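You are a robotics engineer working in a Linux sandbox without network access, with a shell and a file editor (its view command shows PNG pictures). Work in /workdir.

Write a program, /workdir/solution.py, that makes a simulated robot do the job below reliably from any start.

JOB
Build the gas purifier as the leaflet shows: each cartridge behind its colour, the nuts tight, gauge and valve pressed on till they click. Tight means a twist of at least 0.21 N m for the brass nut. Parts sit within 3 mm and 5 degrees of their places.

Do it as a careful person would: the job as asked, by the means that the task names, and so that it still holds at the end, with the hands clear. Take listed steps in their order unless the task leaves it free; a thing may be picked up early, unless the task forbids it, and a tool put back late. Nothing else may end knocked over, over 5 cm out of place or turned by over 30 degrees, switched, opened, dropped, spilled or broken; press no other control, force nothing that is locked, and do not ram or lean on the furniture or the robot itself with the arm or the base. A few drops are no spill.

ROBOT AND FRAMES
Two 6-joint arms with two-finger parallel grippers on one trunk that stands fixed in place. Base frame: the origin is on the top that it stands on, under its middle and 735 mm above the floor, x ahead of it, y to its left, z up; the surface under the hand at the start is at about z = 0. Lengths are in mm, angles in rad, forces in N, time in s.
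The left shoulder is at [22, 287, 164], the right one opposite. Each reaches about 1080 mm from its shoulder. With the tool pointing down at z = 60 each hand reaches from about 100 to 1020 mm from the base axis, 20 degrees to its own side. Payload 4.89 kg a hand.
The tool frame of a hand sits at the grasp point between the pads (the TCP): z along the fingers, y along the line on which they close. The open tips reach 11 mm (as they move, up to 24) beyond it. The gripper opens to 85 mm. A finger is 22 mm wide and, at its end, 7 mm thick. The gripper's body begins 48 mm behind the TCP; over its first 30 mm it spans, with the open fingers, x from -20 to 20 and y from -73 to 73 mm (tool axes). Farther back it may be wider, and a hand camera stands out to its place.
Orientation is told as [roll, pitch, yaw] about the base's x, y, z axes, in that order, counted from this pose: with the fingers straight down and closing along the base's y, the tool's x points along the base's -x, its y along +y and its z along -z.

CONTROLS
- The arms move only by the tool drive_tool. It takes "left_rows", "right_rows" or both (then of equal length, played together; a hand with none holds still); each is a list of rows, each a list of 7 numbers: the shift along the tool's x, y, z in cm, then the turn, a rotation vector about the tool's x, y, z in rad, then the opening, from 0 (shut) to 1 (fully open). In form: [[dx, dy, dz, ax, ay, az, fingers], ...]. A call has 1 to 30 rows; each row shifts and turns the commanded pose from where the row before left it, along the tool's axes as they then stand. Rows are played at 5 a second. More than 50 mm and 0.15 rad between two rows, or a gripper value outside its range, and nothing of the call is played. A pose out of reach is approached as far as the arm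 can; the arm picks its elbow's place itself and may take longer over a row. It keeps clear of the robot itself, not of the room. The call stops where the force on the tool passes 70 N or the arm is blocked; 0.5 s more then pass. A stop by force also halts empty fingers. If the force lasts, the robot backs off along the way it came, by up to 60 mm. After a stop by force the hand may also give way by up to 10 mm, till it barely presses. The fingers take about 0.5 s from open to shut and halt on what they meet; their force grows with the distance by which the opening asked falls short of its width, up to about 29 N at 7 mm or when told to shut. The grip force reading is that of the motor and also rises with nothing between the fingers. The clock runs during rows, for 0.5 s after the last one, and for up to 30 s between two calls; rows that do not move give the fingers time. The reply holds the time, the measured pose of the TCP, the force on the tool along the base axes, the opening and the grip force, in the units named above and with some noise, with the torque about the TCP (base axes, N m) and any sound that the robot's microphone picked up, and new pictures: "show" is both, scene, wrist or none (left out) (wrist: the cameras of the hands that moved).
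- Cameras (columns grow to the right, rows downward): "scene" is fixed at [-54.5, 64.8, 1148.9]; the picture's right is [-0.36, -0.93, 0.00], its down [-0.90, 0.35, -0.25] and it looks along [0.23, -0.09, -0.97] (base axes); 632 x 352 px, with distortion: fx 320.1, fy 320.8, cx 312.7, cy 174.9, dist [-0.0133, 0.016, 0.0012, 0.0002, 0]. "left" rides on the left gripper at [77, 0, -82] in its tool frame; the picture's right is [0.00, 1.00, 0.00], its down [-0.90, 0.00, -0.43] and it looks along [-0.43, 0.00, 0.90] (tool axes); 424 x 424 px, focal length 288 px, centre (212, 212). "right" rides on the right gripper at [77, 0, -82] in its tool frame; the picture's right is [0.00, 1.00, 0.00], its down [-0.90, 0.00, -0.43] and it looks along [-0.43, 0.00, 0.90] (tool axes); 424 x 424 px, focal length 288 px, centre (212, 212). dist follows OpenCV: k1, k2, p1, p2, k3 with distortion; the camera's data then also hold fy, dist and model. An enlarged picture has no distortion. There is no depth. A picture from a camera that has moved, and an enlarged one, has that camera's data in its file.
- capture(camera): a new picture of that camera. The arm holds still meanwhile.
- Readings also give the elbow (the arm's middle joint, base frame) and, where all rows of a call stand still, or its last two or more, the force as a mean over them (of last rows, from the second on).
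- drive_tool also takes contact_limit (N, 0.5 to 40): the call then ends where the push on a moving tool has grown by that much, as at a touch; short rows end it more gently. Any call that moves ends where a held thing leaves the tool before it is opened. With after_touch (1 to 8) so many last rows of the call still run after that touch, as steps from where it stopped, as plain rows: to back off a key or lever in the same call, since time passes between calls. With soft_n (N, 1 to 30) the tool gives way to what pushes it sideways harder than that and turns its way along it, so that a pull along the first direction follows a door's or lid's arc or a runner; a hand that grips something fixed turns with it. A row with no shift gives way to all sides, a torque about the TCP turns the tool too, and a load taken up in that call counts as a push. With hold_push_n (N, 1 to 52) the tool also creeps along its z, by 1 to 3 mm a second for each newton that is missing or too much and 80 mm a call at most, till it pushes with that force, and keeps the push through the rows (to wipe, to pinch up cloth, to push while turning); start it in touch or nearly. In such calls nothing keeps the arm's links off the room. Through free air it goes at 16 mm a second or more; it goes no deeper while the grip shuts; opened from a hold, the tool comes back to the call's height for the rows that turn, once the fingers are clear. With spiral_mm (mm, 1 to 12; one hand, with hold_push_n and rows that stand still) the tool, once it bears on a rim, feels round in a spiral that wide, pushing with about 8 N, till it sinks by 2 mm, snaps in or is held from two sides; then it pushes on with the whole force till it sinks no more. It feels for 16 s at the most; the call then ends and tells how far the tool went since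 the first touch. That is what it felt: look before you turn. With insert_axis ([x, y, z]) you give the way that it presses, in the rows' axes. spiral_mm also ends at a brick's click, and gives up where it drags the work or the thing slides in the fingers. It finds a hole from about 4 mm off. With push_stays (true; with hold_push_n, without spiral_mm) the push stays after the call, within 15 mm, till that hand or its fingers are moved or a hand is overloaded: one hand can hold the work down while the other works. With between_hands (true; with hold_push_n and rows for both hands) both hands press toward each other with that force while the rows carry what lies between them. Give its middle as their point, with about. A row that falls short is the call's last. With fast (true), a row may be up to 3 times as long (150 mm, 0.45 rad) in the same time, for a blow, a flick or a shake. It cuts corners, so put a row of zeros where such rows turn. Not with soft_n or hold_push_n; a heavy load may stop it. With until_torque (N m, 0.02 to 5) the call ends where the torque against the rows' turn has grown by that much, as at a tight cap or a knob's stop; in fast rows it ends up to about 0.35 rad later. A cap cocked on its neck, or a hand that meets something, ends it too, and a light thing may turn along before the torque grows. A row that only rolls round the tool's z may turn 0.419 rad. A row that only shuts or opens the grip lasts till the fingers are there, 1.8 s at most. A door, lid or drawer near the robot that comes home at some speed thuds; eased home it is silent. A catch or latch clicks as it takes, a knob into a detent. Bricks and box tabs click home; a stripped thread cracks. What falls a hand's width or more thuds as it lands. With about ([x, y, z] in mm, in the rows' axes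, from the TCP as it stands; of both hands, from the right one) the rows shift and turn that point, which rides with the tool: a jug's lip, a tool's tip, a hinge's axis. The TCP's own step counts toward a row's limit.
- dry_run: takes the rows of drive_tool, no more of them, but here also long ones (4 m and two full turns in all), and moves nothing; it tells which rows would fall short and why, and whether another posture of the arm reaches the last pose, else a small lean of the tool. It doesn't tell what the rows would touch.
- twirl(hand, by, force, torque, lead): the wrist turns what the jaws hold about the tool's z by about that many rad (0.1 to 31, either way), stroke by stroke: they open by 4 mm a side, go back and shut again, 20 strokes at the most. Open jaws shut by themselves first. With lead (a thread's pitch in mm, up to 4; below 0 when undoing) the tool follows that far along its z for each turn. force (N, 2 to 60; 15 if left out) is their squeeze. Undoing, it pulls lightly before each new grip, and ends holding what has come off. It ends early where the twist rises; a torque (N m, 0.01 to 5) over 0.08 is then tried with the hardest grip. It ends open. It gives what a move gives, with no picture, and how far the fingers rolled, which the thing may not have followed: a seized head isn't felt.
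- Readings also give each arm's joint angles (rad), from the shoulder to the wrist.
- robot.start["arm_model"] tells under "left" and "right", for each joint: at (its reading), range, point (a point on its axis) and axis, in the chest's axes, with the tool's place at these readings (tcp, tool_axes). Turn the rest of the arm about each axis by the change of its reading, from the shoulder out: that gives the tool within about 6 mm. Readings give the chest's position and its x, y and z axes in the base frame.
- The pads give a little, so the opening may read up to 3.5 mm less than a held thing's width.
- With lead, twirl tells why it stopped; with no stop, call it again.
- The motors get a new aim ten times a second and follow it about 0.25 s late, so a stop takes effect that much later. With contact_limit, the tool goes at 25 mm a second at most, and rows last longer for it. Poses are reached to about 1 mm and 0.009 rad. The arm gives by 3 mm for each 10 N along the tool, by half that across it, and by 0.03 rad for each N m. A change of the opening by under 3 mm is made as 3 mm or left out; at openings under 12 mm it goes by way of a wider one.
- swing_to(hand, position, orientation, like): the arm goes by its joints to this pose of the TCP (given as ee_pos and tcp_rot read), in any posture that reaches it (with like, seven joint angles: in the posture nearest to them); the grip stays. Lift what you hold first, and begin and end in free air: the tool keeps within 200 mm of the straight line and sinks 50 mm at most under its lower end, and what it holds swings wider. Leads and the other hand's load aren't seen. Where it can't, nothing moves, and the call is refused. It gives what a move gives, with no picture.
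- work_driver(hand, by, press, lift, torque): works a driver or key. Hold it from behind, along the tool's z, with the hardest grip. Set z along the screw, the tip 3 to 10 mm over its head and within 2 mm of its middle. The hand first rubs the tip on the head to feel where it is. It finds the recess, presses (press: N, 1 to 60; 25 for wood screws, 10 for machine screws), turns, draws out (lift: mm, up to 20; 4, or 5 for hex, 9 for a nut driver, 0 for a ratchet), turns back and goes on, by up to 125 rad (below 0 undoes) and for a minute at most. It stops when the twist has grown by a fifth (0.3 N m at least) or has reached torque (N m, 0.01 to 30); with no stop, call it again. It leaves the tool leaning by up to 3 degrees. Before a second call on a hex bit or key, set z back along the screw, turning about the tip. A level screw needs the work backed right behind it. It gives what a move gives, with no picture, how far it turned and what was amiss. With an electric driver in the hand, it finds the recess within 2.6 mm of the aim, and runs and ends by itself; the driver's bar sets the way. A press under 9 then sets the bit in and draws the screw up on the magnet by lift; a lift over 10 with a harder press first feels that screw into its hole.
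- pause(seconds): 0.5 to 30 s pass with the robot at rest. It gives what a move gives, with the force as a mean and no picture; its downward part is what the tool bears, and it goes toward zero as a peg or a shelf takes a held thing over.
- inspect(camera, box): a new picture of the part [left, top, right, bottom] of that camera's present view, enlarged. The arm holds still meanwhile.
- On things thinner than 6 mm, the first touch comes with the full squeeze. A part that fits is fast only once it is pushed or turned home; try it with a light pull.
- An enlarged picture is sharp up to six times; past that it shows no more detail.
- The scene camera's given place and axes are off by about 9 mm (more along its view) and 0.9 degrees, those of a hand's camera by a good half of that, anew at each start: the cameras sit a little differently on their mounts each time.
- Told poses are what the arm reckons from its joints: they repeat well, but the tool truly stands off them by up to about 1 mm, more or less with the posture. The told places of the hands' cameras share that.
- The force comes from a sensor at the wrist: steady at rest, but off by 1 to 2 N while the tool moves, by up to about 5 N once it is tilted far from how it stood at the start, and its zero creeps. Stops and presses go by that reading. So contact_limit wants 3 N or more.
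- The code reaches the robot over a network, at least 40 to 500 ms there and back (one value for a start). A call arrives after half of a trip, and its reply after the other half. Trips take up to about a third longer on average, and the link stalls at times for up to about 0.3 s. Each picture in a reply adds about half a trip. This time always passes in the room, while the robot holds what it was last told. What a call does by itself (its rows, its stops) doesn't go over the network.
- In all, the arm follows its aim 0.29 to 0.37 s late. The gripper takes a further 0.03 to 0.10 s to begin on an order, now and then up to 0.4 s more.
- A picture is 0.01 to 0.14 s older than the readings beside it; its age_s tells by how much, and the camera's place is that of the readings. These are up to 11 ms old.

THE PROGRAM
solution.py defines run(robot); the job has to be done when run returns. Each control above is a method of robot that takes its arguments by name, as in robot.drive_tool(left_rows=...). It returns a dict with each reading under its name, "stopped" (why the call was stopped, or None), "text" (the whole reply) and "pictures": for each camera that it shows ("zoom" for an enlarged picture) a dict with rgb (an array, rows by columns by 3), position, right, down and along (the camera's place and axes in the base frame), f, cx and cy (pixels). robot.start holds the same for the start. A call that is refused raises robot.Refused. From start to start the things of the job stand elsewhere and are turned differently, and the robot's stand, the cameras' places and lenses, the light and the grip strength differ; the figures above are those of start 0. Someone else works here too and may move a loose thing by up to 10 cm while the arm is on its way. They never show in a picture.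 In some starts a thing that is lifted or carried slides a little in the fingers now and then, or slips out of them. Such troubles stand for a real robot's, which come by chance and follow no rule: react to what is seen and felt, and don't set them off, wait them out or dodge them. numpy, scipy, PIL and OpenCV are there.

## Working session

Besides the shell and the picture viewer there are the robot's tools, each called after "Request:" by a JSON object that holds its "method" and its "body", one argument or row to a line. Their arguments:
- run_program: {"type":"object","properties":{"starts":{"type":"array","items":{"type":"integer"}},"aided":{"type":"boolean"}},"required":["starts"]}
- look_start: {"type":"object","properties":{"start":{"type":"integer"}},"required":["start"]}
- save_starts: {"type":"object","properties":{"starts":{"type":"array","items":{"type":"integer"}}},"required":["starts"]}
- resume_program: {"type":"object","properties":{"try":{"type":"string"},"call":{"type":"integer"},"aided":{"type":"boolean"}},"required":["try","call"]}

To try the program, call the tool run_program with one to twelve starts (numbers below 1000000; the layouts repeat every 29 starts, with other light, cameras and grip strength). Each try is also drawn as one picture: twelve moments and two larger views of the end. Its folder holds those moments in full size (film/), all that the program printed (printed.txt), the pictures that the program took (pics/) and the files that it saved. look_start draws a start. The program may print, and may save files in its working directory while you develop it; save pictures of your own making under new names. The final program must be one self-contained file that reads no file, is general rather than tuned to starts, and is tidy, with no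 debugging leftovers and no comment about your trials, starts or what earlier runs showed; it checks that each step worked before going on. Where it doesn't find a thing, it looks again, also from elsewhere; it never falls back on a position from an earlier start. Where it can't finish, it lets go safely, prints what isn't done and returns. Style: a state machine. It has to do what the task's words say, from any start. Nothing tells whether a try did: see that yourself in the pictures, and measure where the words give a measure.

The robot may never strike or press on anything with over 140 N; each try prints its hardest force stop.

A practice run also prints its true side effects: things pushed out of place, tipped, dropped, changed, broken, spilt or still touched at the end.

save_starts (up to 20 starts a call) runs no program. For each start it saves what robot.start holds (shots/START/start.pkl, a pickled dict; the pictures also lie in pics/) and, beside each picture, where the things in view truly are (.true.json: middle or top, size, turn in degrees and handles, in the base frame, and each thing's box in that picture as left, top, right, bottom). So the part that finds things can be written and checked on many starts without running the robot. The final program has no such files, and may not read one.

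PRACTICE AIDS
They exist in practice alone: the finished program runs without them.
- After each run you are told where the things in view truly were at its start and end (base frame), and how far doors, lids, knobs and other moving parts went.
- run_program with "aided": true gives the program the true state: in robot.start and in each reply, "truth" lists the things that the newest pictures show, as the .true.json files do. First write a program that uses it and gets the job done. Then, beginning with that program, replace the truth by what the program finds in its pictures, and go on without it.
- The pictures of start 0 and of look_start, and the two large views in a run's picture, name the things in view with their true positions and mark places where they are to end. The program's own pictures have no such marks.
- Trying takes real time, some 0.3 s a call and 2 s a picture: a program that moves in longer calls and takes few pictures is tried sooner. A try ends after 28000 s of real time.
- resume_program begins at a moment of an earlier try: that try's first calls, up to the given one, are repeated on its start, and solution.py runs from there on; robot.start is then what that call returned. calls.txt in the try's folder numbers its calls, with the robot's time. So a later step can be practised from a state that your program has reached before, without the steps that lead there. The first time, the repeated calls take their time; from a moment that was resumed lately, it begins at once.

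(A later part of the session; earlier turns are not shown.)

```bash
cd /workdir && cat src/e_motion.py src/f_cell.py
```

```text
# ---------------------------------------------------------------- moving

NO_LOAD = np.zeros((0, 4))
LINK_HULL = {"post": 6.0, "shoulder": 22.0, "upper": 28.0, "fore": 16.0, "wrist": 6.0, "hand": 0.0}
JAW_HULL = 22.0
ROW_SHIFT, ROW_TURN, ROWS_PER_CALL = 45.0, 0.14, 30
TRAVEL_ROOM = 20.0
OVER_PARTS = 112.0


def pose_line(position, axes, to_position, to_axes, count):
    """`count` poses on the straight way from one pose to another, the last included."""
    share = np.arange(1, count + 1)[:, None] / count
    return position + share * (to_position - position), axes @ turn(share * rotvec_of(axes.T @ to_axes))


def riding_balls(opening, held=None):
    """The hand, and the part that it holds, as balls in the tool frame."""
    return np.vstack([hand_balls(opening), NO_LOAD if held is None else held.balls()])


class Arm:
    """One arm: its latest readings, the part that it holds (in the tool frame), and its moves."""

    def __init__(self, cell, name):
        self.cell, self.name = cell, name
        start = cell.robot.start
        self.kinematics = Kinematics(start["arm_model"][name], start["chest position"])
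        self.asked_opening = FULL_OPENING
        self.held = None
        self.mount_error = np.zeros(6)

    def reading(self, key):
        return np.array(self.cell.readings[f"{self.name}_{key}"], float)

    @property
    def position(self):
        return self.reading("ee_pos")

    @property
    def axes(self):
        return Rotation.from_euler("xyz", self.reading("tcp_rot")).as_matrix() @ DOWN

    @property
    def joints(self):
        return self.reading("joint angles")[ARM_JOINTS]

    @property
    def opening(self):
        return float(np.clip(self.reading("opening"), 0, FULL_OPENING))

    def grips(self, kind):
        return -4.0 < self.opening - 2 * kind.radius < 2.0

    def carried(self):
        """The held part in the base frame."""
        return self.held.out_of(self.position, self.axes)

    def riding_balls(self):
        return riding_balls(self.opening, self.held)

    def hull(self, joints, riding):
        """The arm's groups of balls, grown to the size with which the links meet things."""
        groups = self.kinematics.balls(joints, riding)
        return {name: balls + [0, 0, 0, LINK_HULL[name]] for name, balls in groups.items()}

    def clearance(self, joints, riding=None, ignore=(), other_joints=None, floor=0.0):
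        """Room left round the arm at each of these joint readings; below zero is a collision.

        With no `floor`, the fingers and what they hold may come down to the table."""
        joints, riding = np.atleast_2d(joints), self.riding_balls() if riding is None else riding
        room = np.full(len(joints), -np.inf)
        valid = ~np.isnan(joints).any(1)
        if not valid.any():
            return room
        groups = self.hull(joints[valid], riding)
        other = self.cell.arms[OTHER[self.name]]
        partner = other.hull(other.joints if other_joints is None else other_joints, other.riding_balls())
        things = MAST + [BENCH, Balls(np.vstack(list(partner.values())))] + self.cell.obstacles(ignore)
        post, upper, fore, wrist, hand = (groups[name] for name in ("post", "upper", "fore", "wrist", "hand"))
        trunk = np.concatenate([post, groups["shoulder"], upper[:, :10]], 1)
        low = np.concatenate([fore, wrist, hand[:, :BULKY_BALLS if floor is None else None]], 1)
        gaps = [least_gap(things, [upper[:, 3:], fore[:, :6], fore[:, 6:], wrist, hand[:, :4], hand[:, 4:]]),
                (low[..., 2] - low[..., 3]).min(1) - max(floor or 0.0, self.cell.floor)]
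        # The robot knows these gaps exactly, so a few millimetres are as good as ample room.
        for exact in (least_gap(things, [groups["shoulder"], upper[:, :3]]), mutual_gap(fore[:, 4:], post),
                      mutual_gap(np.concatenate([wrist, hand[:, :4], hand[:, HAND_BALLS:]], 1), trunk),
                      mutual_gap(hand[:, 4:HAND_BALLS], trunk) - JAW_HULL):
            gaps.append(5.0 * exact)
        room[valid] = np.min(gaps, 0)
        return room

    # -- planning

    def straight(self, joints, position, axes=None):
        """The joints along a straight move of the tool from where `joints` put it."""
        start, start_axes = self.kinematics.forward(joints)
        axes = start_axes if axes is None else axes
        count = max(np.linalg.norm(position - start) / 15, np.linalg.norm(rotvec_of(start_axes.T @ axes)) / 0.1)
        return self.kinematics.inverse(*pose_line(start, start_axes, position, axes, int(count) + 1))

    def sweep(self, joints, goal):
        count = int(np.abs((goal - joints) * [3.0, 2.5, 2.0, 1.2, 1.0, 0.6]).max() / 0.06) + 1
        return np.linspace(joints, goal, count + 1)[1:]

    def route_over(self, start, goal, height, via=None):
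        """Up to `height`, across by the joints (by way of `via`), and down to the goal."""
        ends = []
        for joints in (start, goal):
            position = self.kinematics.forward(joints)[0]
            rise = self.straight(joints, at_height(position, height)) if position[2] < height - 1 else NO_LOAD
            if np.isnan(rise).any():
                return None
            ends.append(np.array([joints, *rise]))
        stops = [ends[0][-1], ends[1][-1]] if via is None else [ends[0][-1], via, ends[1][-1]]
        legs = [ends[0][1:]] + [self.sweep(a, b) for a, b in zip(stops, stops[1:])] + [ends[1][-2::-1]]
        return [leg for leg in legs if len(leg)]

    def can_turn(self, start, goal, ignore):
        """Whether the shoulder, which nothing can lift, passes over everything as the first joint turns."""
        joints = np.linspace([start, 0, 0, 0, 0, 0], [goal, 0, 0, 0, 0, 0], 20)
        balls = self.hull(joints, NO_LOAD)["shoulder"]
        room = np.min([(thing.distance(balls[..., :3]) - balls[..., 3]).min(1)
                       for thing in [BENCH] + self.cell.obstacles(ignore)], 0)
        return room.min() > min(room[0] - 0.3, 0.0)

    def route(self, goal, start=None, **around):
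        """The lowest way to the goal that passes over all loose parts with room to spare, or None.

        It comes as legs of joint readings. Room may be short only while leaving or arriving."""
        start = self.joints if start is None else start
        if self.clearance(goal, **around)[0] < 0 or not self.can_turn(start[0], goal[0], around.get("ignore", ())):
            return None
        riding = around.get("riding", self.riding_balls())
        hang = max((riding[:, 3] - riding[:, :3] @ self.kinematics.forward(q)[1][2]).max() for q in (start, goal))
        trials = [(OVER_PARTS + hang + more, None) for more in (0, 35, 70, 120, 190, 280, 380)] + [(0.0, None)]
        random = np.random.default_rng(0)
        for _ in range(40):
            via = (start + goal) / 2 + random.normal(0, [0.5, 0.35, 0.35, 0.0, 0.0, 0.5])
            via[3] = via[1] + via[2]
            inside = (via > self.kinematics.limits[:, 0] + 0.1) & (via < self.kinematics.limits[:, 1] - 0.1)
            if inside.all() and self.kinematics.forward(via)[0][2] > OVER_PARTS + hang:
                trials.append((random.choice([0.0, 330.0, 420.0]), via))
        best, best_room, least = None, 3.0, min(self.clearance(start, **around)[0], 0.0)
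        for height, via in trials:
            legs = self.route_over(start, goal, height, via)
            if legs is None:
                continue
            if self.clearance(np.vstack(legs)[3:-3:4], **around).min(initial=0.0) < least - 15:
                continue
            room = self.clearance(np.vstack([start, *legs]), **around)
            ends = np.minimum(np.maximum.accumulate(room), np.maximum.accumulate(room[::-1])[::-1])
            tightest = room[room < ends - 1.5].min(initial=np.inf)
            if tightest >= TRAVEL_ROOM:
                return legs
            if tightest > best_room:
                best, best_room = legs, tightest
        return best

    # -- driving

    def rows_through(self, positions, orientations):
        rows, position, axes = [], self.position, self.axes
        for to_position, to_axes in zip(positions, orientations):
            rows.append([*(axes.T @ (to_position - position) / 10), *rotvec_of(axes.T @ to_axes),
                         self.asked_opening / FULL_OPENING])
            position, axes = to_position, to_axes
        return np.array(rows).tolist()

    def play(self, rows, **options):
        """Plays rows; gives the reply of the last call, or of the one that was stopped."""
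        for first in range(0, len(rows), ROWS_PER_CALL):
            reply = self.cell.call("drive_tool", **{f"{self.name}_rows": rows[first:first + ROWS_PER_CALL]},
                                   **options)
            if self.held and self.asked_opening == 0 and not self.grips(self.held.kind):
                raise Trouble(f"the {self.held.kind.name} slipped out of the fingers")
            if reply["stopped"]:
                break
        return reply

    def follow(self, legs):
        positions, orientations = [self.position], [self.axes]
        for leg in legs:
            places, turns = self.kinematics.forward(leg)
            for k in range(len(leg)):
                if (k == len(leg) - 1 or np.linalg.norm(places[k + 1] - positions[-1]) > ROW_SHIFT
                        or np.linalg.norm(rotvec_of(orientations[-1].T @ turns[k + 1])) > ROW_TURN):
                    positions.append(places[k])
                    orientations.append(turns[k])
        return self.play(self.rows_through(positions[1:], orientations[1:]))

    def travel(self, goal):
        """Goes to these joint readings by a free way."""
        for _ in range(3):
            legs = self.route(goal)
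            if legs is None:
                raise Trouble(f"the {self.name} arm finds no free way")
            reply = self.follow(legs)
            if reply["stopped"]:
                raise Trouble(f"the {self.name} arm was stopped: {reply['stopped']}")
            if np.abs(self.joints - goal).max() < 0.05:
                return
        raise Trouble(f"the {self.name} arm falls short of its aim")

    def move(self, position, axes=None, step=ROW_SHIFT, **options):
        """Moves the tool in a straight line, `step` mm a row at most."""
        axes = self.axes if axes is None else axes
        count = max(np.linalg.norm(position - self.position) / step,
                    np.linalg.norm(rotvec_of(self.axes.T @ axes)) / ROW_TURN)
        return self.play(self.rows_through(*pose_line(self.position, self.axes, position, axes, int(count) + 1)),
                         **options)

    def settle(self, position, axes, point=np.zeros(3)):
        """Moves to a pose and corrects it until this point of the tool frame is on its mark."""
        for _ in range(4):
            self.go(position, axes)
            miss = np.linalg.norm(self.position + self.axes @ point - position - axes @ point)
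            if miss < 0.6 and np.linalg.norm(rotvec_of(axes.T @ self.axes)) < 0.012:
                return

    def go(self, position, axes=None):
        """A straight move through free air."""
        stopped = self.move(position, axes, 30.0)["stopped"]
        if stopped or np.linalg.norm(self.position - position) > 5:
            raise Trouble(f"the {self.name} arm did not reach its aim: {stopped or 'it fell short'}")

    def feel(self, position, limit, step=1.5):
        """A straight move, slow at both ends, that ends at a touch; tells whether there was one."""
        start, length = self.position, np.linalg.norm(position - self.position)
        gone = [0.0]
        while gone[-1] < length or len(gone) == 1:
            gone.append(min(length, gone[-1] + (5.0 if 10 < gone[-1] < length - 20 else step)))
        rows = self.rows_through([start + far * unit(position - start) for far in gone[1:]], [self.axes] * len(gone))
        return bool(self.play(rows, contact_limit=limit)["stopped"])

    def push(self, force, **options):
        """Pushes straight down with this force; gives the reply."""
        return self.play(self.rows_through([self.position] * 10, [self.axes] * 10), hold_push_n=force, **options)

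    def set_opening(self, opening):
        self.asked_opening = float(np.clip(opening, 0, FULL_OPENING))
        return self.play([[0.0] * 6 + [self.asked_opening / FULL_OPENING]])


# ---------------------------------------------------------------- the work cell

PICTURE_SIZE, FOCAL = 424, 288.0
OVER_LEAFLETS = 280.0
PARKING_ANGLES = (0.55, 0.0, -0.55, 0.3, -0.3, -1.1, -1.6, 1.1)


def high_pose(inward, lean=0.0, sway=0.0):
    """Joints that hold the hand high over the table, with the arm turned `inward`."""
    return np.array([inward, 0.0, 1.05, 1.05 + lean, np.pi / 2 - sway, 0.0])


def parked(inward):
    """Joints that hold the whole arm up and out of the other one's way."""
    return np.array([inward, 0.0, 0.5, 0.5, np.pi / 2, 0.0])


class Cell:
    """The robot and what is known of the things round it."""

    def __init__(self, robot):
        self.robot, self.readings = robot, robot.start
        self.arms = {hand: Arm(self, hand) for hand in HANDS}
        self.floor = OVER_LEAFLETS
        self.manifold, self.boards = None, []
        self.loose, self.fitted, self.lost, self.look_alikes = [], [], [], []
        self.work_places, self.surroundings = [], None
        self.bare_table = None
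        self.random = np.random.default_rng(1)

    def call(self, control, **arguments):
        try:
            reply = getattr(self.robot, control)(**arguments)
        except self.robot.Refused as refusal:
            raise Trouble(f"{control} was refused: {refusal}") from refusal
        if "left_ee_pos" in reply:
            self.readings = reply
        return reply

    def fixed(self):
        return self.boards + ([] if self.manifold is None else self.manifold.solids) + self.fitted

    def obstacles(self, ignore=()):
        things = self.fixed() + self.loose + self.lost + self.look_alikes + [self.surroundings]
        return [thing for thing in things if thing is not None and thing not in ignore]

    @contextmanager
    def supposing(self, part, moved=None):
        """For a moment, takes it that the part were moved there, or gone."""
        loose = self.loose
        self.loose = [other for other in loose if other is not part] + ([moved] if moved else [])
        try:
            yield
        finally:
            self.loose = loose

    def missing(self):
        """The kinds of the parts whose places are not known."""
        kinds = list(ALL_PARTS)
        for part in self.loose + self.fitted:
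            kinds.remove(part.kind)
        return kinds

    def lose(self, part):
        """Notes that a part is not where it was; its last place is still kept clear."""
        self.loose = [other for other in self.loose if other is not part]
        self.lost.append(part)

    def add_found(self, parts):
        for part in parts:
            alike = [other for other in self.lost if other.kind is part.kind]
            if alike:
                self.lost.remove(min(alike, key=lambda other: flat_distance(other.middle, part.middle)))
            self.loose.append(part)
        self.widen_work_area(part.middle for part in parts)

    def recheck(self, view):
        """Gives up the loose parts that this view would show well, but does not."""
        for part in list(self.loose):
            usable = view.without(in_front_of(view, part, self.fixed() + self.loose))
            _, score, shown = best_shift(view, usable, part, 8)
            if score < NO_LIKENESS and min(shown, likeness_in(view, usable, part, NO_SHIFT)[1][0]) > 0.5:
                self.lose(part)

    def sight_missing(self, views, kinds=None, least=GOOD_LIKENESS):
        return sight_parts(views, kinds or self.missing(), self.loose + self.look_alikes, self.fixed(), least)

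    def widen_work_area(self, places):
        self.work_places += list(places)
        self.surroundings = Surroundings(self.work_places, [arm.kinematics.foot for arm in self.arms.values()])

    def map_bare_table(self, views):
        """Notes, for each place on the table, how far it is from anything that is not bare table."""
        ground = np.concatenate([TABLE_GRID, np.zeros(TABLE_GRID.shape[:2] + (1,))], -1)
        bare, seen = 0.0, 0.3
        for view in views:
            pixels = view.project(ground)
            usable = view.sample(view.without(self.fixed() + self.loose), pixels)
            bare, seen = bare + usable * view.sample(view.colour("table"), pixels), seen + usable
        known = np.any([part.distance(ground) < 25 for part in self.loose] + [bare > 0.6 * seen], 0)
        self.bare_table = GRID_STEP * ndimage.distance_transform_edt(known)

    # -- looking

    def look(self, arm, points=None):
        """A new view from this hand, enlarged round `points` if they are given."""
        if points is None:
            picture = self.call("capture", camera=arm.name)["pictures"][arm.name]
        else:
            local = ((points - arm.position) @ arm.axes - CAMERA_PLACE) @ CAMERA_AXES
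            pixels = np.clip(PICTURE_SIZE / 2 + FOCAL * local[:, :2] / np.maximum(local[:, 2:], 20), 0, PICTURE_SIZE)
            half = int(np.clip(np.ptp(pixels, axis=0).max() / 2 + 24, 36, PICTURE_SIZE / 2))
            x, y = np.clip((pixels.min(0) + pixels.max(0)) / 2, half, PICTURE_SIZE - half).astype(int).tolist()
            picture = self.call("inspect", camera=arm.name, box=[x - half, y - half, x + half, y + half])
            picture = picture["pictures"]["zoom"]
        return View(picture, arm, self.robot_balls(arm))

    def robot_balls(self, arm):
        """All of the robot that may show in this hand's pictures."""
        own, other = (a.kinematics.balls(a.joints, hand_balls(a.opening)) for a in (arm, self.arms[OTHER[arm.name]]))
        fingers = own.pop("hand") + [0, 0, 0, 1.0]
        return np.vstack([fingers, np.vstack([*own.values(), *other.values(), MAST_BALLS]) + [0, 0, 0, 7.0]])

    def vantages(self, arm, target, distances, earlier, front=None):
        """Joints from which the camera has a free sight of `target`, the least like the earlier views first.

        With `front`, the camera is on that side of the target."""
        count, draw = 500, self.random.uniform
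        axes = np.array([tool_axes(*pair) for pair in zip(draw(-np.pi, np.pi, count), draw(-0.8, 0.6, count))])
        aims = unit(np.column_stack([draw(-0.15, 0.15, count), draw(-0.3, 0.0, count), np.ones(count)]))
        sights = np.einsum("nij,nj->ni", axes, aims @ CAMERA_AXES.T)
        ranges = draw(*distances, count)
        cameras = target - ranges[:, None] * sights
        joints = arm.kinematics.inverse(cameras - axes @ CAMERA_PLACE, axes)
        if front is not None:
            joints[sights @ front > -0.45] = np.nan
        free = arm.clearance(joints, floor=OVER_PARTS) > 15
        joints, axes, sights, ranges = joints[free], axes[free], sights[free], ranges[free]
        if not len(joints):
            return joints
        steps = np.linspace(20, 260, 25)
        lines = target - steps[:, None] * sights[:, None]
        own, other = arm.kinematics.balls(joints, NO_LOAD), self.arms[OTHER[arm.name]]
        links = np.concatenate([own["post"], own["shoulder"], own["upper"]], 1)
        things = [thing for thing in self.fixed() + self.loose + MAST if thing.distance(target) > 0]
        things.append(Balls(np.vstack(list(other.kinematics.balls(other.joints, NO_LOAD).values()))))
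        gaps = np.minimum(np.min([thing.distance(lines) for thing in things], 0) + 15,
                          (np.linalg.norm(lines[:, :, None] - links[:, None, :, :3], axis=-1)
                           - links[:, None, :, 3]).min(2))
        novelty = np.ones(len(joints))
        for view in earlier:
            if view.arm is arm:
                novelty = np.minimum(novelty, np.linalg.norm(sights - unit(target - view.place), axis=1)
                                     + 0.3 * np.linalg.norm(axes[..., 1] - view.tool_axes[:, 1], axis=1)
                                     + np.maximum(np.linalg.norm(target - view.place) - distances[1], 0) / 300)
        merit = (novelty + 0.04 * np.minimum(gaps.min(1), 25) - ranges / 1000
                 - 0.03 * np.abs(joints - arm.joints).max(1))
        order = np.argsort(-merit)
        return joints[order[gaps.min(1)[order] > 15]]

    def go_to_see(self, arm, target, distances, earlier, front=None):
        """Brings the hand's camera to a new place from which `target` shows; False if there is none."""
        self.park(self.arms[OTHER[arm.name]])
        for joints in self.vantages(arm, target, distances, earlier, front)[:3]:
            if arm.route(joints) is not None:
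                arm.travel(joints)
                return True
        return False

    def reach(self, arm, joints):
        """Takes the arm to these joints, with the other one parked to let it; False if it cannot."""
        other = self.arms[OTHER[arm.name]]
        for parking in self.parkings(other):
            if arm.route(joints, other_joints=parking) is not None:
                self.park(other, parking)
                arm.travel(joints)
                return True
        return False

    def parkings(self, arm):
        """The parked postures that the arm can get to, the nearest first."""
        now = arm.joints[0]
        for inward in [now] + [angle for angle in PARKING_ANGLES if abs(angle - now) > 0.1]:
            if np.abs(arm.joints - parked(inward)).max() < 0.05 or arm.route(parked(inward)) is not None:
                yield parked(inward)

    def park(self, arm, joints=None):
        joints = next(self.parkings(arm), None) if joints is None else joints
        if joints is None:
            raise Trouble(f"the {arm.name} arm cannot get out of the way")
        if np.abs(arm.joints - joints).max() > 0.05:
            arm.travel(joints)
```

```bash
cd /workdir && cat src/g_plan.py
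```

```text
# ---------------------------------------------------------------- planning the handling

PAD_HALF_WIDTH, PAD_LENGTH, OVER_TABLE = 11.0, 37.0, 2.5
AMPLE_ROOM, SCANT_ROOM = 10.0, 2.5
HOVER_MORE, OVER_PIN = 55.0, 25.0
ALL_YAWS = np.arange(24) * np.pi / 12
LEAN_LIMITS = (-1.25, 0.8)


@dataclass(eq=False)
class Seat:
    """A place on the manifold for one part: on the rod or port at `spot`."""
    kind: Kind
    spot: tuple
    done: bool = False


@dataclass
class Stance:
    """A pose of the tool at a part's place, and the straight way out of it."""
    position: np.ndarray
    axes: np.ndarray
    way: np.ndarray
    clear: float
    far: float
    room: float = 0.0

    def backed(self, distance):
        return self.position + distance * self.way

    def far_joints(self, arm):
        return arm.kinematics.inverse(self.backed(self.far), self.axes)


@dataclass
class Plan:
    """How one arm takes a part to its seat or, with no seat, to a better place on the table."""
    arm: Arm
    parking: np.ndarray
    part: Part
    hold: Part
    pick: Stance
    place: Stance
    seat: Seat = None

    @property
    def room(self):
        return min(self.pick.room, self.place.room)

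    @property
    def outcome(self):
        return self.hold.out_of(self.place.position, self.place.axes)


def finger_tips(opening):
    return np.array([[x, 0.0, tip_reach(opening)] for x in (-PAD_HALF_WIDTH, PAD_HALF_WIDTH)])


def hold_for(part, axes, leans):
    """The part in the tool frame, as much on the pads as the table allows at each of these leans."""
    kind, tips = part.kind, finger_tips(2 * part.kind.radius)
    hold = Part(kind, -kind.band.mean() * (part.axis @ axes), part.axis @ axes)
    shifts = np.array([[x, 0.0, z] for x in np.arange(-14, 14.5) for z in np.arange(-5, 40, 0.5)])
    band = hold.foot + kind.band[:, None] * hold.axis + shifts[:, None]
    depth = np.minimum(PAD_HALF_WIDTH - np.abs(band[..., 0]),
                       PAD_LENGTH / 2 - np.abs(band[..., 2] - tips[0, 2] + PAD_LENGTH / 2))
    on_pads = step_up(depth, 0.0, 1.5).mean(1)
    for lean in leans:
        up = tool_axes(0.0, lean)[2]
        on_pads *= (tips @ up).min() - (hold.corners() @ up).min() - shifts @ up >= OVER_TABLE
    best = np.argmax(on_pads - 0.006 * np.abs(shifts[:, 0]) + 0.001 * shifts[:, 2])
    hold.foot = hold.foot + shifts[best]
    return hold if on_pads[best] > 0.45 else None


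def best_of(plans):
    """The first plan with ample room, or else the roomiest, or None."""
    best = None
    for plan in plans:
        if best is None or plan.room > best.room:
            best = plan
        if best.room >= AMPLE_ROOM:
            break
    return best


class Planner:
    """Finds grasps and ways for the cell as it stands now."""

    def __init__(self, cell, shunned):
        self.cell, self.shunned = cell, shunned
        self.known_parkings, self.known_fits, self.known_outcomes = {}, {}, {}

    def crews(self):
        """Each arm with each parked posture of the other."""
        for hand in ("right", "left"):
            if hand not in self.known_parkings:
                self.known_parkings[hand] = list(self.cell.parkings(self.cell.arms[OTHER[hand]]))
            for parking in self.known_parkings[hand]:
                yield self.cell.arms[hand], parking

    def stances(self, arm, parking, hold, poses, ignore, lift=None):
        """The stances that put the held part's foot as in `poses` (foot, tool axes), the best first."""
        options, corners, tips = [], hold.corners(), finger_tips(30)
        for foot, axes in poses:
            for way in [UP] + ([-axes[:, 2]] if lift is None and axes[2, 2] > -0.99 else []):
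                clear = (corners @ (way @ axes)).max() - (tips @ (way @ axes)).min() + 12
                options.append(Stance(foot - axes @ hold.foot, axes, way, clear, max(lift or 0.0, clear + HOVER_MORE)))
        places = np.array([option.backed(np.linspace(0, option.far, 5)[:, None]) for option in options])
        turns = np.array([[option.axes] * 5 for option in options])
        joints = arm.kinematics.inverse(places, turns)
        joints[np.ptp(joints[..., 5], axis=1) > 2] = np.nan
        joints[np.isnan(joints).any((1, 2))] = np.nan
        rooms = arm.clearance(joints.reshape(-1, 6), hand_balls(hold.kind.opening), ignore, parking, None)
        rooms = rooms.reshape(len(options), -1).min(1)
        if lift is None and rooms.max() >= SCANT_ROOM:
            rooms = np.minimum(rooms, self.load_room(hold, places, turns, ignore))
        for option, room in zip(options, rooms):
            failures = sum(hand == arm.name and np.linalg.norm(option.position - position) < 30
                           and np.abs(option.axes - axes).max() < 0.3 for hand, position, axes in self.shunned)
            option.room = min(room, SCANT_ROOM + 0.75 - 0.5 * failures) if failures else room
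        rooms = np.array([option.room for option in options])
        merit = np.minimum(rooms, 25) - np.nan_to_num(np.abs(joints[:, 0, 5] - arm.joints[5]) + np.abs(joints[:, 0, 5]))
        return [options[k] for k in np.argsort(-merit) if rooms[k] >= SCANT_ROOM]

    def load_room(self, hold, places, turns, ignore):
        """Room round the held part on its way up; it need not have more than where it rests."""
        load = hold.balls()
        centres = places[:, :, None] + np.einsum("...ij,nj->...ni", turns, load[:, :3])
        balls = np.concatenate([centres, np.broadcast_to(load[:, 3:], centres.shape[:-1] + (1,))], -1)
        gaps = least_gap(MAST + self.cell.obstacles(ignore), [balls.reshape(-1, len(load), 4)]).reshape(len(places), -1)
        return np.where(gaps < gaps[:, :1] - 2, gaps, np.inf).min(1)

    def stack_at(self, seat):
        """The seat's rod or port and the parts that are on it."""
        pin = self.cell.manifold.pins[seat.spot]
        return [pin] + [part for part in self.cell.fitted if flat_distance(part.foot, pin.place) < 10]

    def fit_stances(self, arm, parking, hold, lean, seat):
        key = (arm.name, parking[0], lean, seat)
        if key not in self.known_fits:
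            foot = self.cell.manifold.point([*seat.spot, seat.kind.seat], arm.name)
            stack = self.stack_at(seat)
            self.known_fits[key] = self.stances(arm, parking, hold, [(foot, tool_axes(yaw, lean)) for yaw in ALL_YAWS],
                                                stack, stack[0].top - seat.kind.seat + OVER_PIN)
        return self.known_fits[key]

    @staticmethod
    def gets_to(arm, parking, pick, kind):
        """Whether the arm has a free way to the part."""
        return arm.route(pick.far_joints(arm), riding=riding_balls(kind.opening), other_joints=parking) is not None

    @staticmethod
    def gets_on(plan):
        """Whether the arm has a free way on with the part."""
        arm, riding = plan.arm, riding_balls(2 * plan.part.kind.radius, plan.hold)
        return arm.route(plan.place.far_joints(arm), plan.pick.far_joints(arm), riding=riding, ignore=[plan.part],
                         other_joints=plan.parking) is not None

    def fits(self, part, seat):
        """Plans that take the part straight to its seat. What is screwed or pressed is held upright."""
        if not part.upright:
            return
        for lean in (0.0,) if part.kind in (NUT, GAUGE, VALVE) else (0.0, -0.25, 0.25, -0.5, 0.5):
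            hold = hold_for(part, tool_axes(0.0, lean), [lean])
            for arm, parking in self.crews() if hold else ():
                places = self.fit_stances(arm, parking, hold, lean, seat)
                poses = [(part.foot, tool_axes(yaw, lean)) for yaw in ALL_YAWS]
                picks = self.stances(arm, parking, hold, poses, [part]) if places else []
                plans = (Plan(arm, parking, part, hold, pick, place, seat) for pick, place in zip(picks[:3], places * 3)
                         if self.gets_to(arm, parking, pick, part.kind))
                yield from islice(filter(self.gets_on, plans), 1)

    def free_spots(self, part):
        """Places on the bare table that are well clear of everything, the handiest first."""
        spots = np.concatenate([TABLE_GRID, np.full(TABLE_GRID.shape[:2] + (1,), 15.0)], -1)[::5, ::5]
        inside = ConvexHull(np.array(self.cell.work_places)[:, :2]).equations
        bases = [Post(arm.kinematics.foot, 190.0, 100.0) for arm in self.cell.arms.values()]
        gaps = np.min([thing.distance(spots) for thing in self.cell.obstacles([part]) + MAST + bases], 0)
        gaps = np.minimum(gaps, self.cell.bare_table[::5, ::5] + 25) - part.kind.radius
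        free = (gaps > 45) & ((spots[..., :2] @ inside[:, :2].T + inside[:, 2]).max(-1) < 30)
        away = np.linalg.norm(spots - at_height(part.middle, 15), axis=-1)
        free &= (away > 50) | (not part.upright)
        cost = away - 4 * np.minimum(gaps, 90)
        chosen = []
        for spot in spots[free][np.argsort(cost[free])]:
            if all(flat_distance(spot, other) > 55 for other in chosen):
                chosen.append(spot)
        return chosen

    def handy_spots(self, part, seat):
        """The free spots at which an arm that reaches the seat can take the part upright, and its room at the seat."""
        spots, handy, seat_room = self.free_spots(part)[:40], set(), 0.0
        hold = hold_for(Part.resting(part.kind, np.zeros(3), UP), tool_axes(0.0), [0.0])
        poses = [(at_height(spot, 0), tool_axes(yaw)) for spot in spots for yaw in ALL_YAWS[1::6]]
        for hand in HANDS if spots else ():
            for arm, parking in self.crews():
                places = self.fit_stances(arm, parking, hold, 0.0, seat) if arm.name == hand else []
                if places and self.gets_to(arm, parking, places[0], part.kind):
                    picks = [s for s in self.stances(arm, parking, hold, poses, [part]) if s.room >= 1.5 * AMPLE_ROOM]
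                    handy |= {k for k, spot in enumerate(spots) for s in picks if flat_distance(s.position, spot) < 20}
                    seat_room = max(seat_room, places[0].room)
                    break
        return [spots[k] for k in sorted(handy)], seat_room

    @staticmethod
    def turns(part):
        """Ways to take the part up and set it down: tool yaws, the lean at first and the lean at last."""
        if part.upright:
            return [(ALL_YAWS, lean, lean) for lean in (0.0, -0.25, 0.25, -0.5, 0.5, -0.75, -1.0)]
        if part.lying:
            yaw, rise = np.arctan2(part.axis[1], part.axis[0]), np.arccos(part.axis[2])
            swings = [([yaw], rise), ([yaw + np.pi], -rise)]
        else:
            yaw, swings = None, [(ALL_YAWS, np.pi / 2), (ALL_YAWS, -np.pi / 2)]
        turns = [(yaws, *(lean, lean - abs(swing))[::-int(np.sign(swing))])
                 for lean in (0.55, 0.4, 0.7) for yaws, swing in swings]
        return turns + ([([yaw, yaw + np.pi], lean, lean) for lean in (0.0, -0.4, 0.4)] if part.lying else [])

    def moves(self, part, spots, helps):
        """Plans that set the part down on one of the spots so that it `helps`, nearer to upright if they can."""
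        for yaws, lean, last_lean in self.turns(part) if spots else ():
            hold = hold_for(part, tool_axes(yaws[0], lean), [lean, last_lean])
            for arm, parking in self.crews() if hold else ():
                poses = [(part.foot, tool_axes(yaw, lean)) for yaw in yaws
                         if np.allclose(tool_axes(yaw, lean) @ hold.axis, part.axis, atol=0.05)]
                picks = [pick for pick in self.stances(arm, parking, hold, poses, [part])[:3]
                         if self.gets_to(arm, parking, pick, part.kind)]
                plans = (Plan(arm, parking, part, hold, picks[0], place)
                         for place in self.rests(arm, parking, part, hold, last_lean, spots)) if picks else ()
                yield from islice((plan for plan in islice(plans, 24) if helps(plan) and self.gets_on(plan)), 1)

    def rests(self, arm, parking, part, hold, lean, spots):
        """Stances that set the held part down on the spots: a few for each, ample room first."""
        scant = []
        for spot in spots:
            poses = [(Part.resting(part.kind, spot, axes @ hold.axis).foot, axes)
                     for axes in (tool_axes(yaw, lean) for yaw in ALL_YAWS[::2])]
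            places = [place for place in self.stances(arm, parking, hold, poses, [part]) if place.way is UP]
            for place in places[:6 if hold.out_of(*poses[0]).lying else 1]:
                if place.room >= AMPLE_ROOM:
                    yield place
                else:
                    scant.append(place)
        yield from scant

    def afterwards(self, move, question):
        """The answer of a planner for the cell as the move would leave it."""
        key = (move.part, *np.round([*move.outcome.foot, *10 * move.outcome.axis]))
        if key not in self.known_outcomes:
            moved = move.outcome
            with self.cell.supposing(move.part, moved):
                self.known_outcomes[key] = question(Planner(self.cell, self.shunned), moved)
        return self.known_outcomes[key]

    def relays(self, part, seat):
        """Moves after which the part is easy to fit, or at least one turn nearer to upright."""
        def progress(planner, moved):
            if moved.upright:
                return planner.fit_room(moved, seat) >= min(AMPLE_ROOM, seat_room - 1)
            return not part.lying or any(planner.moves(moved, spots[:6], lambda move: move.outcome.upright))

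        spots, seat_room = self.handy_spots(part, seat)
        return self.moves(part, spots, lambda move: self.afterwards(move, progress))

    def clearings(self, pairs):
        """Moves that take away another part that bars the way to one of these parts or seats."""
        def unbarred(planner, _=None):
            return any(planner.fit_room(part, seat) > 0 or (not part.upright and any(planner.relays(part, seat)))
                       for part, seat in pairs if part in self.cell.loose)

        places = [part.middle for part, _ in pairs] + [self.stack_at(seat)[0].place for _, seat in pairs]
        places += [arm.kinematics.foot for arm in self.cell.arms.values()]
        gaps = {other: min(flat_distance(other.middle, place) for place in places) for other in self.cell.loose}
        for other in sorted(gaps, key=gaps.get):
            with self.cell.supposing(other):
                bars = gaps[other] < 260 and unbarred(Planner(self.cell, self.shunned))
            if bars:
                self.known_outcomes = {}
                yield from self.moves(other, self.free_spots(other), lambda move: self.afterwards(move, unbarred))

    def fit_room(self, part, seat):
        plan = best_of(self.fits(part, seat))
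        return plan.room if plan else 0.0

    def next_plan(self, seats):
        """The best next move toward filling one of these seats, or None."""
        pairs = [(part, seat) for seat in seats for part in self.cell.loose if part.kind is seat.kind]
        first_pairs = list({part: seat for part, seat in reversed(pairs)}.items())
        plan = best_of(plan for pair in first_pairs for plan in self.fits(*pair))
        if plan is None or plan.pick.room < AMPLE_ROOM:
            move = best_of(move for pair in first_pairs for move in self.relays(*pair))
            if move and (plan is None or move.room > plan.room + 4):
                return move
        return plan or best_of(self.clearings(first_pairs))
```

```bash
cd /workdir && cat src/d3_parts.py src/d4_finding.py
```

```text
# ---------------------------------------------------------------- the parts

@dataclass(frozen=True)
class Drum:
    """A cylinder on a part's axis, from `low` to `high` over the part's foot."""
    low: float
    high: float
    radius: float
    colour: str
    bevel: float = 1.0
    face: str = ""


@dataclass(frozen=True)
class Kind:
    """A part's shape from its foot up, with its widest drum last, and the height of its foot when fitted."""
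    name: str
    drums: tuple
    bore: float
    seat: float
    lying_pitch: float = 0.0

    @property
    def height(self):
        return self.drums[-1].high

    @property
    def radius(self):
        return self.drums[-1].radius

    @property
    def band(self):
        """The stretch of its length by which it is gripped."""
        return np.linspace(max(self.drums[-1].low, self.height - 30), self.height, 15)

    @property
    def opening(self):
        return 2 * self.radius + 22


CARTRIDGES = {colour: Kind(f"{name} cartridge", (Drum(0, 84, 15, colour),), 4.9, 38.0)
              for name, colour in zip(("drying", "oxygen", "carbon"), LABEL_COLOURS)}
SLEEVE = Kind("sleeve", (Drum(0, 100, 23.5, "clear", 0.2),), 20.0, 30.0)
LID = Kind("lid", (Drum(0, 7, 19.5, "black", 2.5), Drum(7, 21, 25, "black")), 5.0, 123.0)
NUT = Kind("brass nut", (Drum(0, 5, 9, "brass"), Drum(5, 17, 14, "brass", 1.5)), 4.4, 144.0)
GAUGE = Kind("gauge", (Drum(0, 17.5, 11.5, "brass"), Drum(17.5, 36, 20, "steel", 1.0, "dial")), 0.0, 35.0, 0.42)
VALVE = Kind("relief valve", (Drum(0, 17, 11.5, "brass"), Drum(17, 24, 9, "brass"), Drum(24, 40, 14, "red")),
             0.0, 35.0, 0.1)
TALL_PARTS = [*CARTRIDGES.values(), *[SLEEVE] * 3]
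ALL_PARTS = [*TALL_PARTS, *[LID, NUT] * 3, GAUGE, VALVE]


@dataclass(eq=False)
class Part:
    """One part, with its axis running from its foot to its top."""
    kind: Kind
    foot: np.ndarray
    axis: np.ndarray

    @staticmethod
    def resting(kind, place, axis):
        """The part as it rests on the table with its middle over `place`."""
        flat = np.sqrt(max(1 - axis[2] ** 2, 0.0))
        lowest = min(end * axis[2] - drum.radius * flat for drum in kind.drums for end in (drum.low, drum.high))
        return Part(kind, at_height(at_height(place, 0) - axis * kind.height / 2, -lowest), np.array(axis, float))

    def at(self, height):
        return self.foot + height * self.axis

    def out_of(self, place, axes):
        """The part, given in the frame with this place and these axes, in the base frame."""
        return Part(self.kind, place + axes @ self.foot, axes @ self.axis)

    def into(self, place, axes):
        return Part(self.kind, (self.foot - place) @ axes, self.axis @ axes)

    @property
    def middle(self):
        return self.at(self.kind.height / 2)

    @property
    def upright(self):
        return self.axis[2] > 0.9

    @property
    def lying(self):
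        return abs(self.axis[2]) <= 0.9

    def distance(self, p):
        along = (p - self.middle) @ self.axis
        side = np.sqrt(np.maximum(dot(p - self.middle, p - self.middle) - along ** 2, 0)) - self.kind.radius
        return corner_distance(side, np.abs(along) - self.kind.height / 2)

    def corners(self):
        angles = np.arange(16) * np.pi / 8
        ring = self.kind.radius * np.column_stack([np.cos(angles), np.sin(angles)]) @ across(self.axis)
        return np.vstack([self.foot + ring, self.at(self.kind.height) + ring])

    def balls(self):
        radius, height = self.kind.radius, self.kind.height
        inset = min(radius / 2, height / 2)
        return balls_along(self.at(inset), self.at(height - inset), np.hypot(radius, inset), 2 + int(height / 25))

    def colours_along(self, eye, rays):
        """The colour that each ray from the eye meets on the part, or '' if it misses."""
        start, speed = (eye - self.foot) @ self.axis, rays @ self.axis
        offset, drift = eye - self.at(start), rays - speed[:, None] * self.axis
        speed = np.where(np.abs(speed) < 1e-9, 1e-9, speed)
        rate = np.maximum(dot(drift, drift), 1e-12)
        closest = -(drift @ offset) / rate
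        colours, nearest = np.full(len(rays), "", "U8"), np.full(len(rays), np.inf)
        for drum in self.kind.drums:
            half = np.sqrt(np.maximum(closest ** 2 - (offset @ offset - drum.radius ** 2) / rate, 0))
            first, last = np.sort([(drum.low - start) / speed, (drum.high - start) / speed], 0)
            entry = np.maximum(first, closest - half)
            hit = (entry < np.minimum(last, closest + half)) & (entry < nearest)
            on_top = (first > closest - half) & (speed < 0)
            colours[hit] = np.where(on_top, drum.face or drum.colour, drum.colour)[hit]
            nearest[hit] = entry[hit]
        return colours


def lying_axis(kind, yaw):
    return np.cos(kind.lying_pitch) * heading(yaw) + np.sin(kind.lying_pitch) * UP


COLOUR_STEPS = {"brass": YELLOWER, "blue": -YELLOWER, "orange": np.array([1.0, -0.2, -0.8]),
                "red": np.array([1.0, -0.5, -0.5]), "black": -LIGHTER, "clear": np.array([-1.5, 0.6, 0.6]),
                "steel": ANY_STEP}


def rim_edges(drum, end, way, eye, inside):
    """The outline of one bevelled end of a drum, and where on it the wall faces the eye."""
    ring = ring_edges(end * UP, UP, drum.radius, inside, int(16 + 2.5 * drum.radius))
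    normals = np.cross(ring.tangents, eye - ring.points)
    on_face = np.abs(normals[:, 2:]) > np.abs(dot(normals, ring.outward))[:, None]
    ring.points = ring.points - drum.bevel * np.where(on_face, ring.outward, way * UP)
    ring.outward = unit(ring.outward + way * UP)
    return ring, dot(ring.points * [1, 1, 0], unit(eye - ring.points)) / drum.radius


def part_edges(kind, eye):
    """The edges of a part that show from the eye, in the part's own frame."""
    pieces = []
    for drum in kind.drums:
        inside = COLOUR_STEPS[drum.colour]
        own = [flank_edges((drum.low + drum.bevel) * UP, UP, drum.high - drum.low - 2 * drum.bevel, drum.radius,
                           eye, inside, 2.0)]
        for end, way in ((drum.low, -1), (drum.high, 1)):
            ring, faces_eye = rim_edges(drum, end, way, eye, inside)
            own.append(ring.where(faces_eye < 0 if (eye[2] - end) * way > 0 else faces_eye > 0))
        own = Edges.join(own)
        for other in kind.drums:
            if other is not drum:
                own = own.where(~hidden_by(own, eye, (other.low - 1.5) * UP, UP, other.high - other.low + 3,
                                           other.radius + 0.5))
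        pieces.append(own)
    end = kind.height if eye[2] > kind.height else 0.0
    if kind is SLEEVE:
        rim = ring_edges(end * UP, UP, kind.radius, ANY_STEP, 60)
        pieces += [rim.where(facing(rim, eye) > 0), ring_edges(end * UP, UP, kind.bore, ANY_STEP, 60)]
    elif kind.bore and abs(unit(eye - end * UP)[2]) > 0.4:
        pieces.append(ring_edges(end * UP, UP, kind.bore, -LIGHTER, 20))
    return Edges.join(pieces)


# ---------------------------------------------------------------- finding parts

GRID_STEP = 4.0
TABLE_GRID = np.stack(np.meshgrid(np.arange(-100, 1060, GRID_STEP), np.arange(-760, 760, GRID_STEP),
                                  indexing="ij"), -1)
NO_SHIFT = np.zeros((1, 3))
GOOD_LIKENESS, FAINT_LIKENESS, NO_LIKENESS = 0.5, 0.27, 0.1


def likeness_in(view, usable, part, shifts):
    """How like the part each shifted place looks, from -1 to 1, and how much of it shows."""
    sight = part.middle - view.place
    if sight @ view.axes[:, 2] < 0.55 * np.linalg.norm(sight):
        return np.zeros(len(shifts)), np.zeros(len(shifts))
    spacing = max(part.kind.radius / 5, 3.0)
    half = int(np.hypot(part.kind.radius, part.kind.height / 2) / spacing) + 5
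    steps = np.arange(-half, half + 1) * spacing
    first, second = across(unit(sight))
    screen = part.middle + steps[:, None, None] * first + steps[None, :, None] * second
    colours = part.colours_along(view.place, screen.reshape(-1, 3) - view.place).reshape(screen.shape[:2])
    inside = colours != ""
    off = ndimage.distance_transform_edt(~inside)
    round_it = (off > 1.5) & (off < 3.2)
    colours[round_it] = "table"
    agreeing, shown = np.zeros((2, 2, len(shifts)))
    for colour in np.unique(colours[inside | round_it]):
        pixels = view.project(screen[colours == colour] + shifts[:, None])
        weights = view.sample(usable, pixels)
        agreeing[int(colour == "table")] += dot(weights, view.sample(view.colour(colour), pixels))
        shown[int(colour == "table")] += weights.sum(1)
    share = shown[0] / inside.sum() * shown[1] / round_it.sum()
    return (agreeing / np.maximum(shown, 1e-6)).sum(0) - 1, share / max(view.pixel_size(part.middle), 1.0)


def likeness(masked_views, part, shifts=NO_SHIFT):
    scores, weights = np.moveaxis([likeness_in(view, usable, part, shifts) for view, usable in masked_views], 1, 0)
    return (scores * weights).sum(0) / (weights.sum(0) + 0.15)


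def colour_spots(masked_views, colour, z, count):
    """The places at this height where the views agree most on a patch of this colour."""
    points = np.concatenate([TABLE_GRID, np.full(TABLE_GRID.shape[:2] + (1,), z)], -1).astype(np.float32)
    total, weight = 0.0, 0.3
    for view, usable in masked_views:
        pixels = view.project(points)
        seen = view.sample(usable, pixels)
        found = seen * view.sample(view.colour(colour), pixels)
        near, wide = (cv2.blur(found, (n, n)) / (cv2.blur(seen, (n, n)) + 1e-3) for n in (5, 25))
        total, weight = total + seen * (near - wide), weight + seen
    evidence = cv2.GaussianBlur(total / weight, (0, 0), 1.0)
    peaks = (evidence == ndimage.maximum_filter(evidence, 9)) & (evidence > 0.12)
    return points[peaks][np.argsort(-evidence[peaks])[:count]].astype(float)


def settle_on(masked_views, kind, spot, axes):
    """The best resting pose near `spot` of the part's widest drum, of those with these axes."""
    widest = kind.drums[-1]
    offset = (kind.height - widest.low - widest.high) / 2
    best, best_score = None, -np.inf
    steps = np.array([[x, y, 0.0] for x in range(-2, 3) for y in range(-2, 3)])
    for axis in axes:
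        part = Part.resting(kind, spot + offset * axis, axis)
        for size in (kind.height / 12, kind.height / 24, 1.5):
            scores = likeness(masked_views, part, size * steps)
            part.foot = part.foot + size * steps[scores.argmax()]
            if scores.max() < 0.15:
                break
        if scores.max() > best_score:
            best, best_score = part, scores.max()
    return best, best_score


def rests_of(kind):
    """The ways a part can rest: groups of axes, each with a handicap for being unusual."""
    both_ends_alike = len(kind.drums) == 1
    yaws = np.arange(0, np.pi if both_ends_alike else 2 * np.pi, np.pi / 8)
    rests = [([UP], 0.0), ([lying_axis(kind, yaw) for yaw in yaws], 0.0 if kind is VALVE else 0.1)]
    return rests if both_ends_alike else rests + [([-UP], 0.1)]


def sight_parts(views, kinds, known, fixed, least=GOOD_LIKENESS):
    """Finds as many of these kinds of part as show in the views, clear of the `known` parts."""
    masked_views = [(view, view.without(fixed + known)) for view in views]
    guesses = []
    for kind in dict.fromkeys(kinds):
        widest = kind.drums[-1]
        for axes, handicap in rests_of(kind):
            sample = Part.resting(kind, np.zeros(3), axes[0])
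            on_top = widest.face and sample.upright
            colour = widest.face if on_top else widest.colour if not widest.face else kind.drums[0].colour
            z = sample.at(widest.high if on_top else (widest.low + widest.high) / 2)[2]
            for spot in colour_spots(masked_views, colour, z, kinds.count(kind) + 9):
                shown = [likeness_in(*pair, Part.resting(kind, spot, axes[0]), NO_SHIFT)[1][0] for pair in masked_views]
                part, score = settle_on([masked_views[k] for k in np.argsort(shown)[-5:]], kind, spot, axes)
                guesses.append((score - handicap, part))
    found, wanted = [], list(kinds)
    for score, part in sorted(guesses, key=lambda guess: -guess[0]):
        core = np.array([part.at(part.kind.height * share) for share in (0.2, 0.5, 0.8)])
        free = all(thing.distance(core).min() > 0.5 * part.kind.radius for thing in fixed + known + found)
        if score > least and free and part.kind in wanted:
            wanted.remove(part.kind)
            found.append(part)
    return found


# ---------------------------------------------------------------- measuring parts

GOOD_EDGES = 0.35


def frame_of(axis):
    return np.column_stack([*across(axis), axis])


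def in_front_of(view, part, things):
    """Those of the things that hide some of the part."""
    starts = part.corners()[::2, None]
    lines = starts + np.linspace(0.02, 1, 40)[:, None] ** 2 * (view.place - starts)
    return [thing for thing in things if thing is not part and thing.distance(lines).min() < 0]


def best_shift(view, usable, part, within):
    """The level shift that makes the part most like the view, that likeness, and how much shows there."""
    steps = np.arange(-within, within + 1, 2.0)
    shifts = np.array([[x, y, 0.0] for x in steps for y in steps])
    scores, shown = likeness_in(view, usable, part, shifts)
    best = np.argmax(scores * shown / (shown + 0.15) - 0.002 * np.linalg.norm(shifts, axis=1))
    return shifts[best], scores[best], shown[best]


def fit_part(view, usable, kind, pose_of, spread):
    """The part whose edges fit best as `pose_of` varies from zero, and the share of them that agree."""
    start = np.zeros(len(spread))
    first_axis = pose_of(start)[1]

    def frame(values):
        foot, axis = pose_of(values)
        return foot, turn_between(first_axis, axis) @ frame_of(first_axis)

    reaches = np.maximum(np.geomspace(3.0, 0.9, 5) / view.pixel_size(pose_of(start)[0]), np.linspace(3, 2, 5))
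    values, share = fit_pose([view], lambda eye: part_edges(kind, eye), frame, start, np.array(spread), reaches,
                             usable)
    return Part(kind, *pose_of(values)), share


def measure_resting(view, part, others, within):
    """The part as a close view shows it within that distance of where it was, or None."""
    usable = view.without(in_front_of(view, part, others))
    shift, score, shown = best_shift(view, usable, part, within)

    best, best_share = None, max(GOOD_EDGES, 0.55 - score / 2)
    for start in [shift, np.zeros(3)] + [shift + 3.5 * heading(k * np.pi / 3) for k in range(6)]:
        def pose_of(values):
            axis = yawed(values[2]) @ part.axis
            return part.middle + start + [*values[:2], 0.0] - axis * part.kind.height / 2, axis

        found, share = fit_part(view, usable, part.kind, pose_of, [5.0, 5.0, 0.3])
        if share > best_share and shown > 0.1:
            best, best_share = found, 1.1 * share
    return best


def measure_seated(view, part, others):
    """The part as the view shows it on its rod or port, higher or lower than it should be, or None."""
    usable = view.without(in_front_of(view, part, others))
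    rises = np.arange(-4, 19, 1.0)
    scores, shown = likeness_in(view, usable, part, rises[:, None] * UP)
    best, best_share = None, GOOD_EDGES
    for rise in {0.0, rises[scores.argmax()]}:
        found, share = fit_part(view, usable, part.kind, lambda v: (part.at(rise) + v, UP), [0.15, 0.15, 5.0])
        if share > best_share:
            best, best_share = found, share
    return best


class Grip:
    """A held part and its edges just as they showed when it was taken, in the tool frame."""

    def __init__(self, view, held):
        self.held, frame = held, frame_of(held.axis)
        model = part_edges(held.kind, ((view.place - view.tool_place) @ view.tool_axes - held.foot) @ frame)
        model = Edges(held.foot + model.points @ frame.T, model.tangents @ frame.T, model.outward @ frame.T,
                      model.inside)
        sighting = sight_edges(view, model, view.tool_place, view.tool_axes, 1.3 / view.pixel_size(view.tool_place))
        self.edges = sighting.edges
        depths = (view.tool_place + self.edges.points @ view.tool_axes.T - view.place) @ view.axes[:, 2:]
        self.edges.points = (view.place + depths * view.rays(sighting.pixels) - view.tool_place) @ view.tool_axes

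    def measure(self, view):
        """The part as it lies between the pads now, having slid down or swung, or None."""
        down, pivot = unit(-UP @ view.tool_axes * [1, 0, 1]), self.held.at(self.held.kind.band.mean())

        def motion(values):
            swing = turn([0.0, values[2], 0.0])
            return pivot - swing @ pivot + values[0] * down + values[1] * np.cross(down, [0.0, 1.0, 0.0]), swing

        def pose_of(values):
            shift, swing = motion(values)
            return view.tool_place + view.tool_axes @ shift, view.tool_axes @ swing

        reaches = np.maximum(np.geomspace(1.6, 0.3, 5) / view.pixel_size(view.tool_place), 2.0)
        best, best_share = None, GOOD_EDGES
        for slid, swung in product((0.0, 3.0, 6.0, 10.0, -3.0), (0.0, -0.12, 0.12)):
            values, share = fit_pose([view], lambda eye: self.edges, pose_of, np.array([slid, 0.0, swung]),
                                     np.array([3.0, 0.15, 0.02]), reaches)
            if share > best_share:
                best, best_share = self.held.out_of(*motion(values)), 1.15 * share
        return best
```

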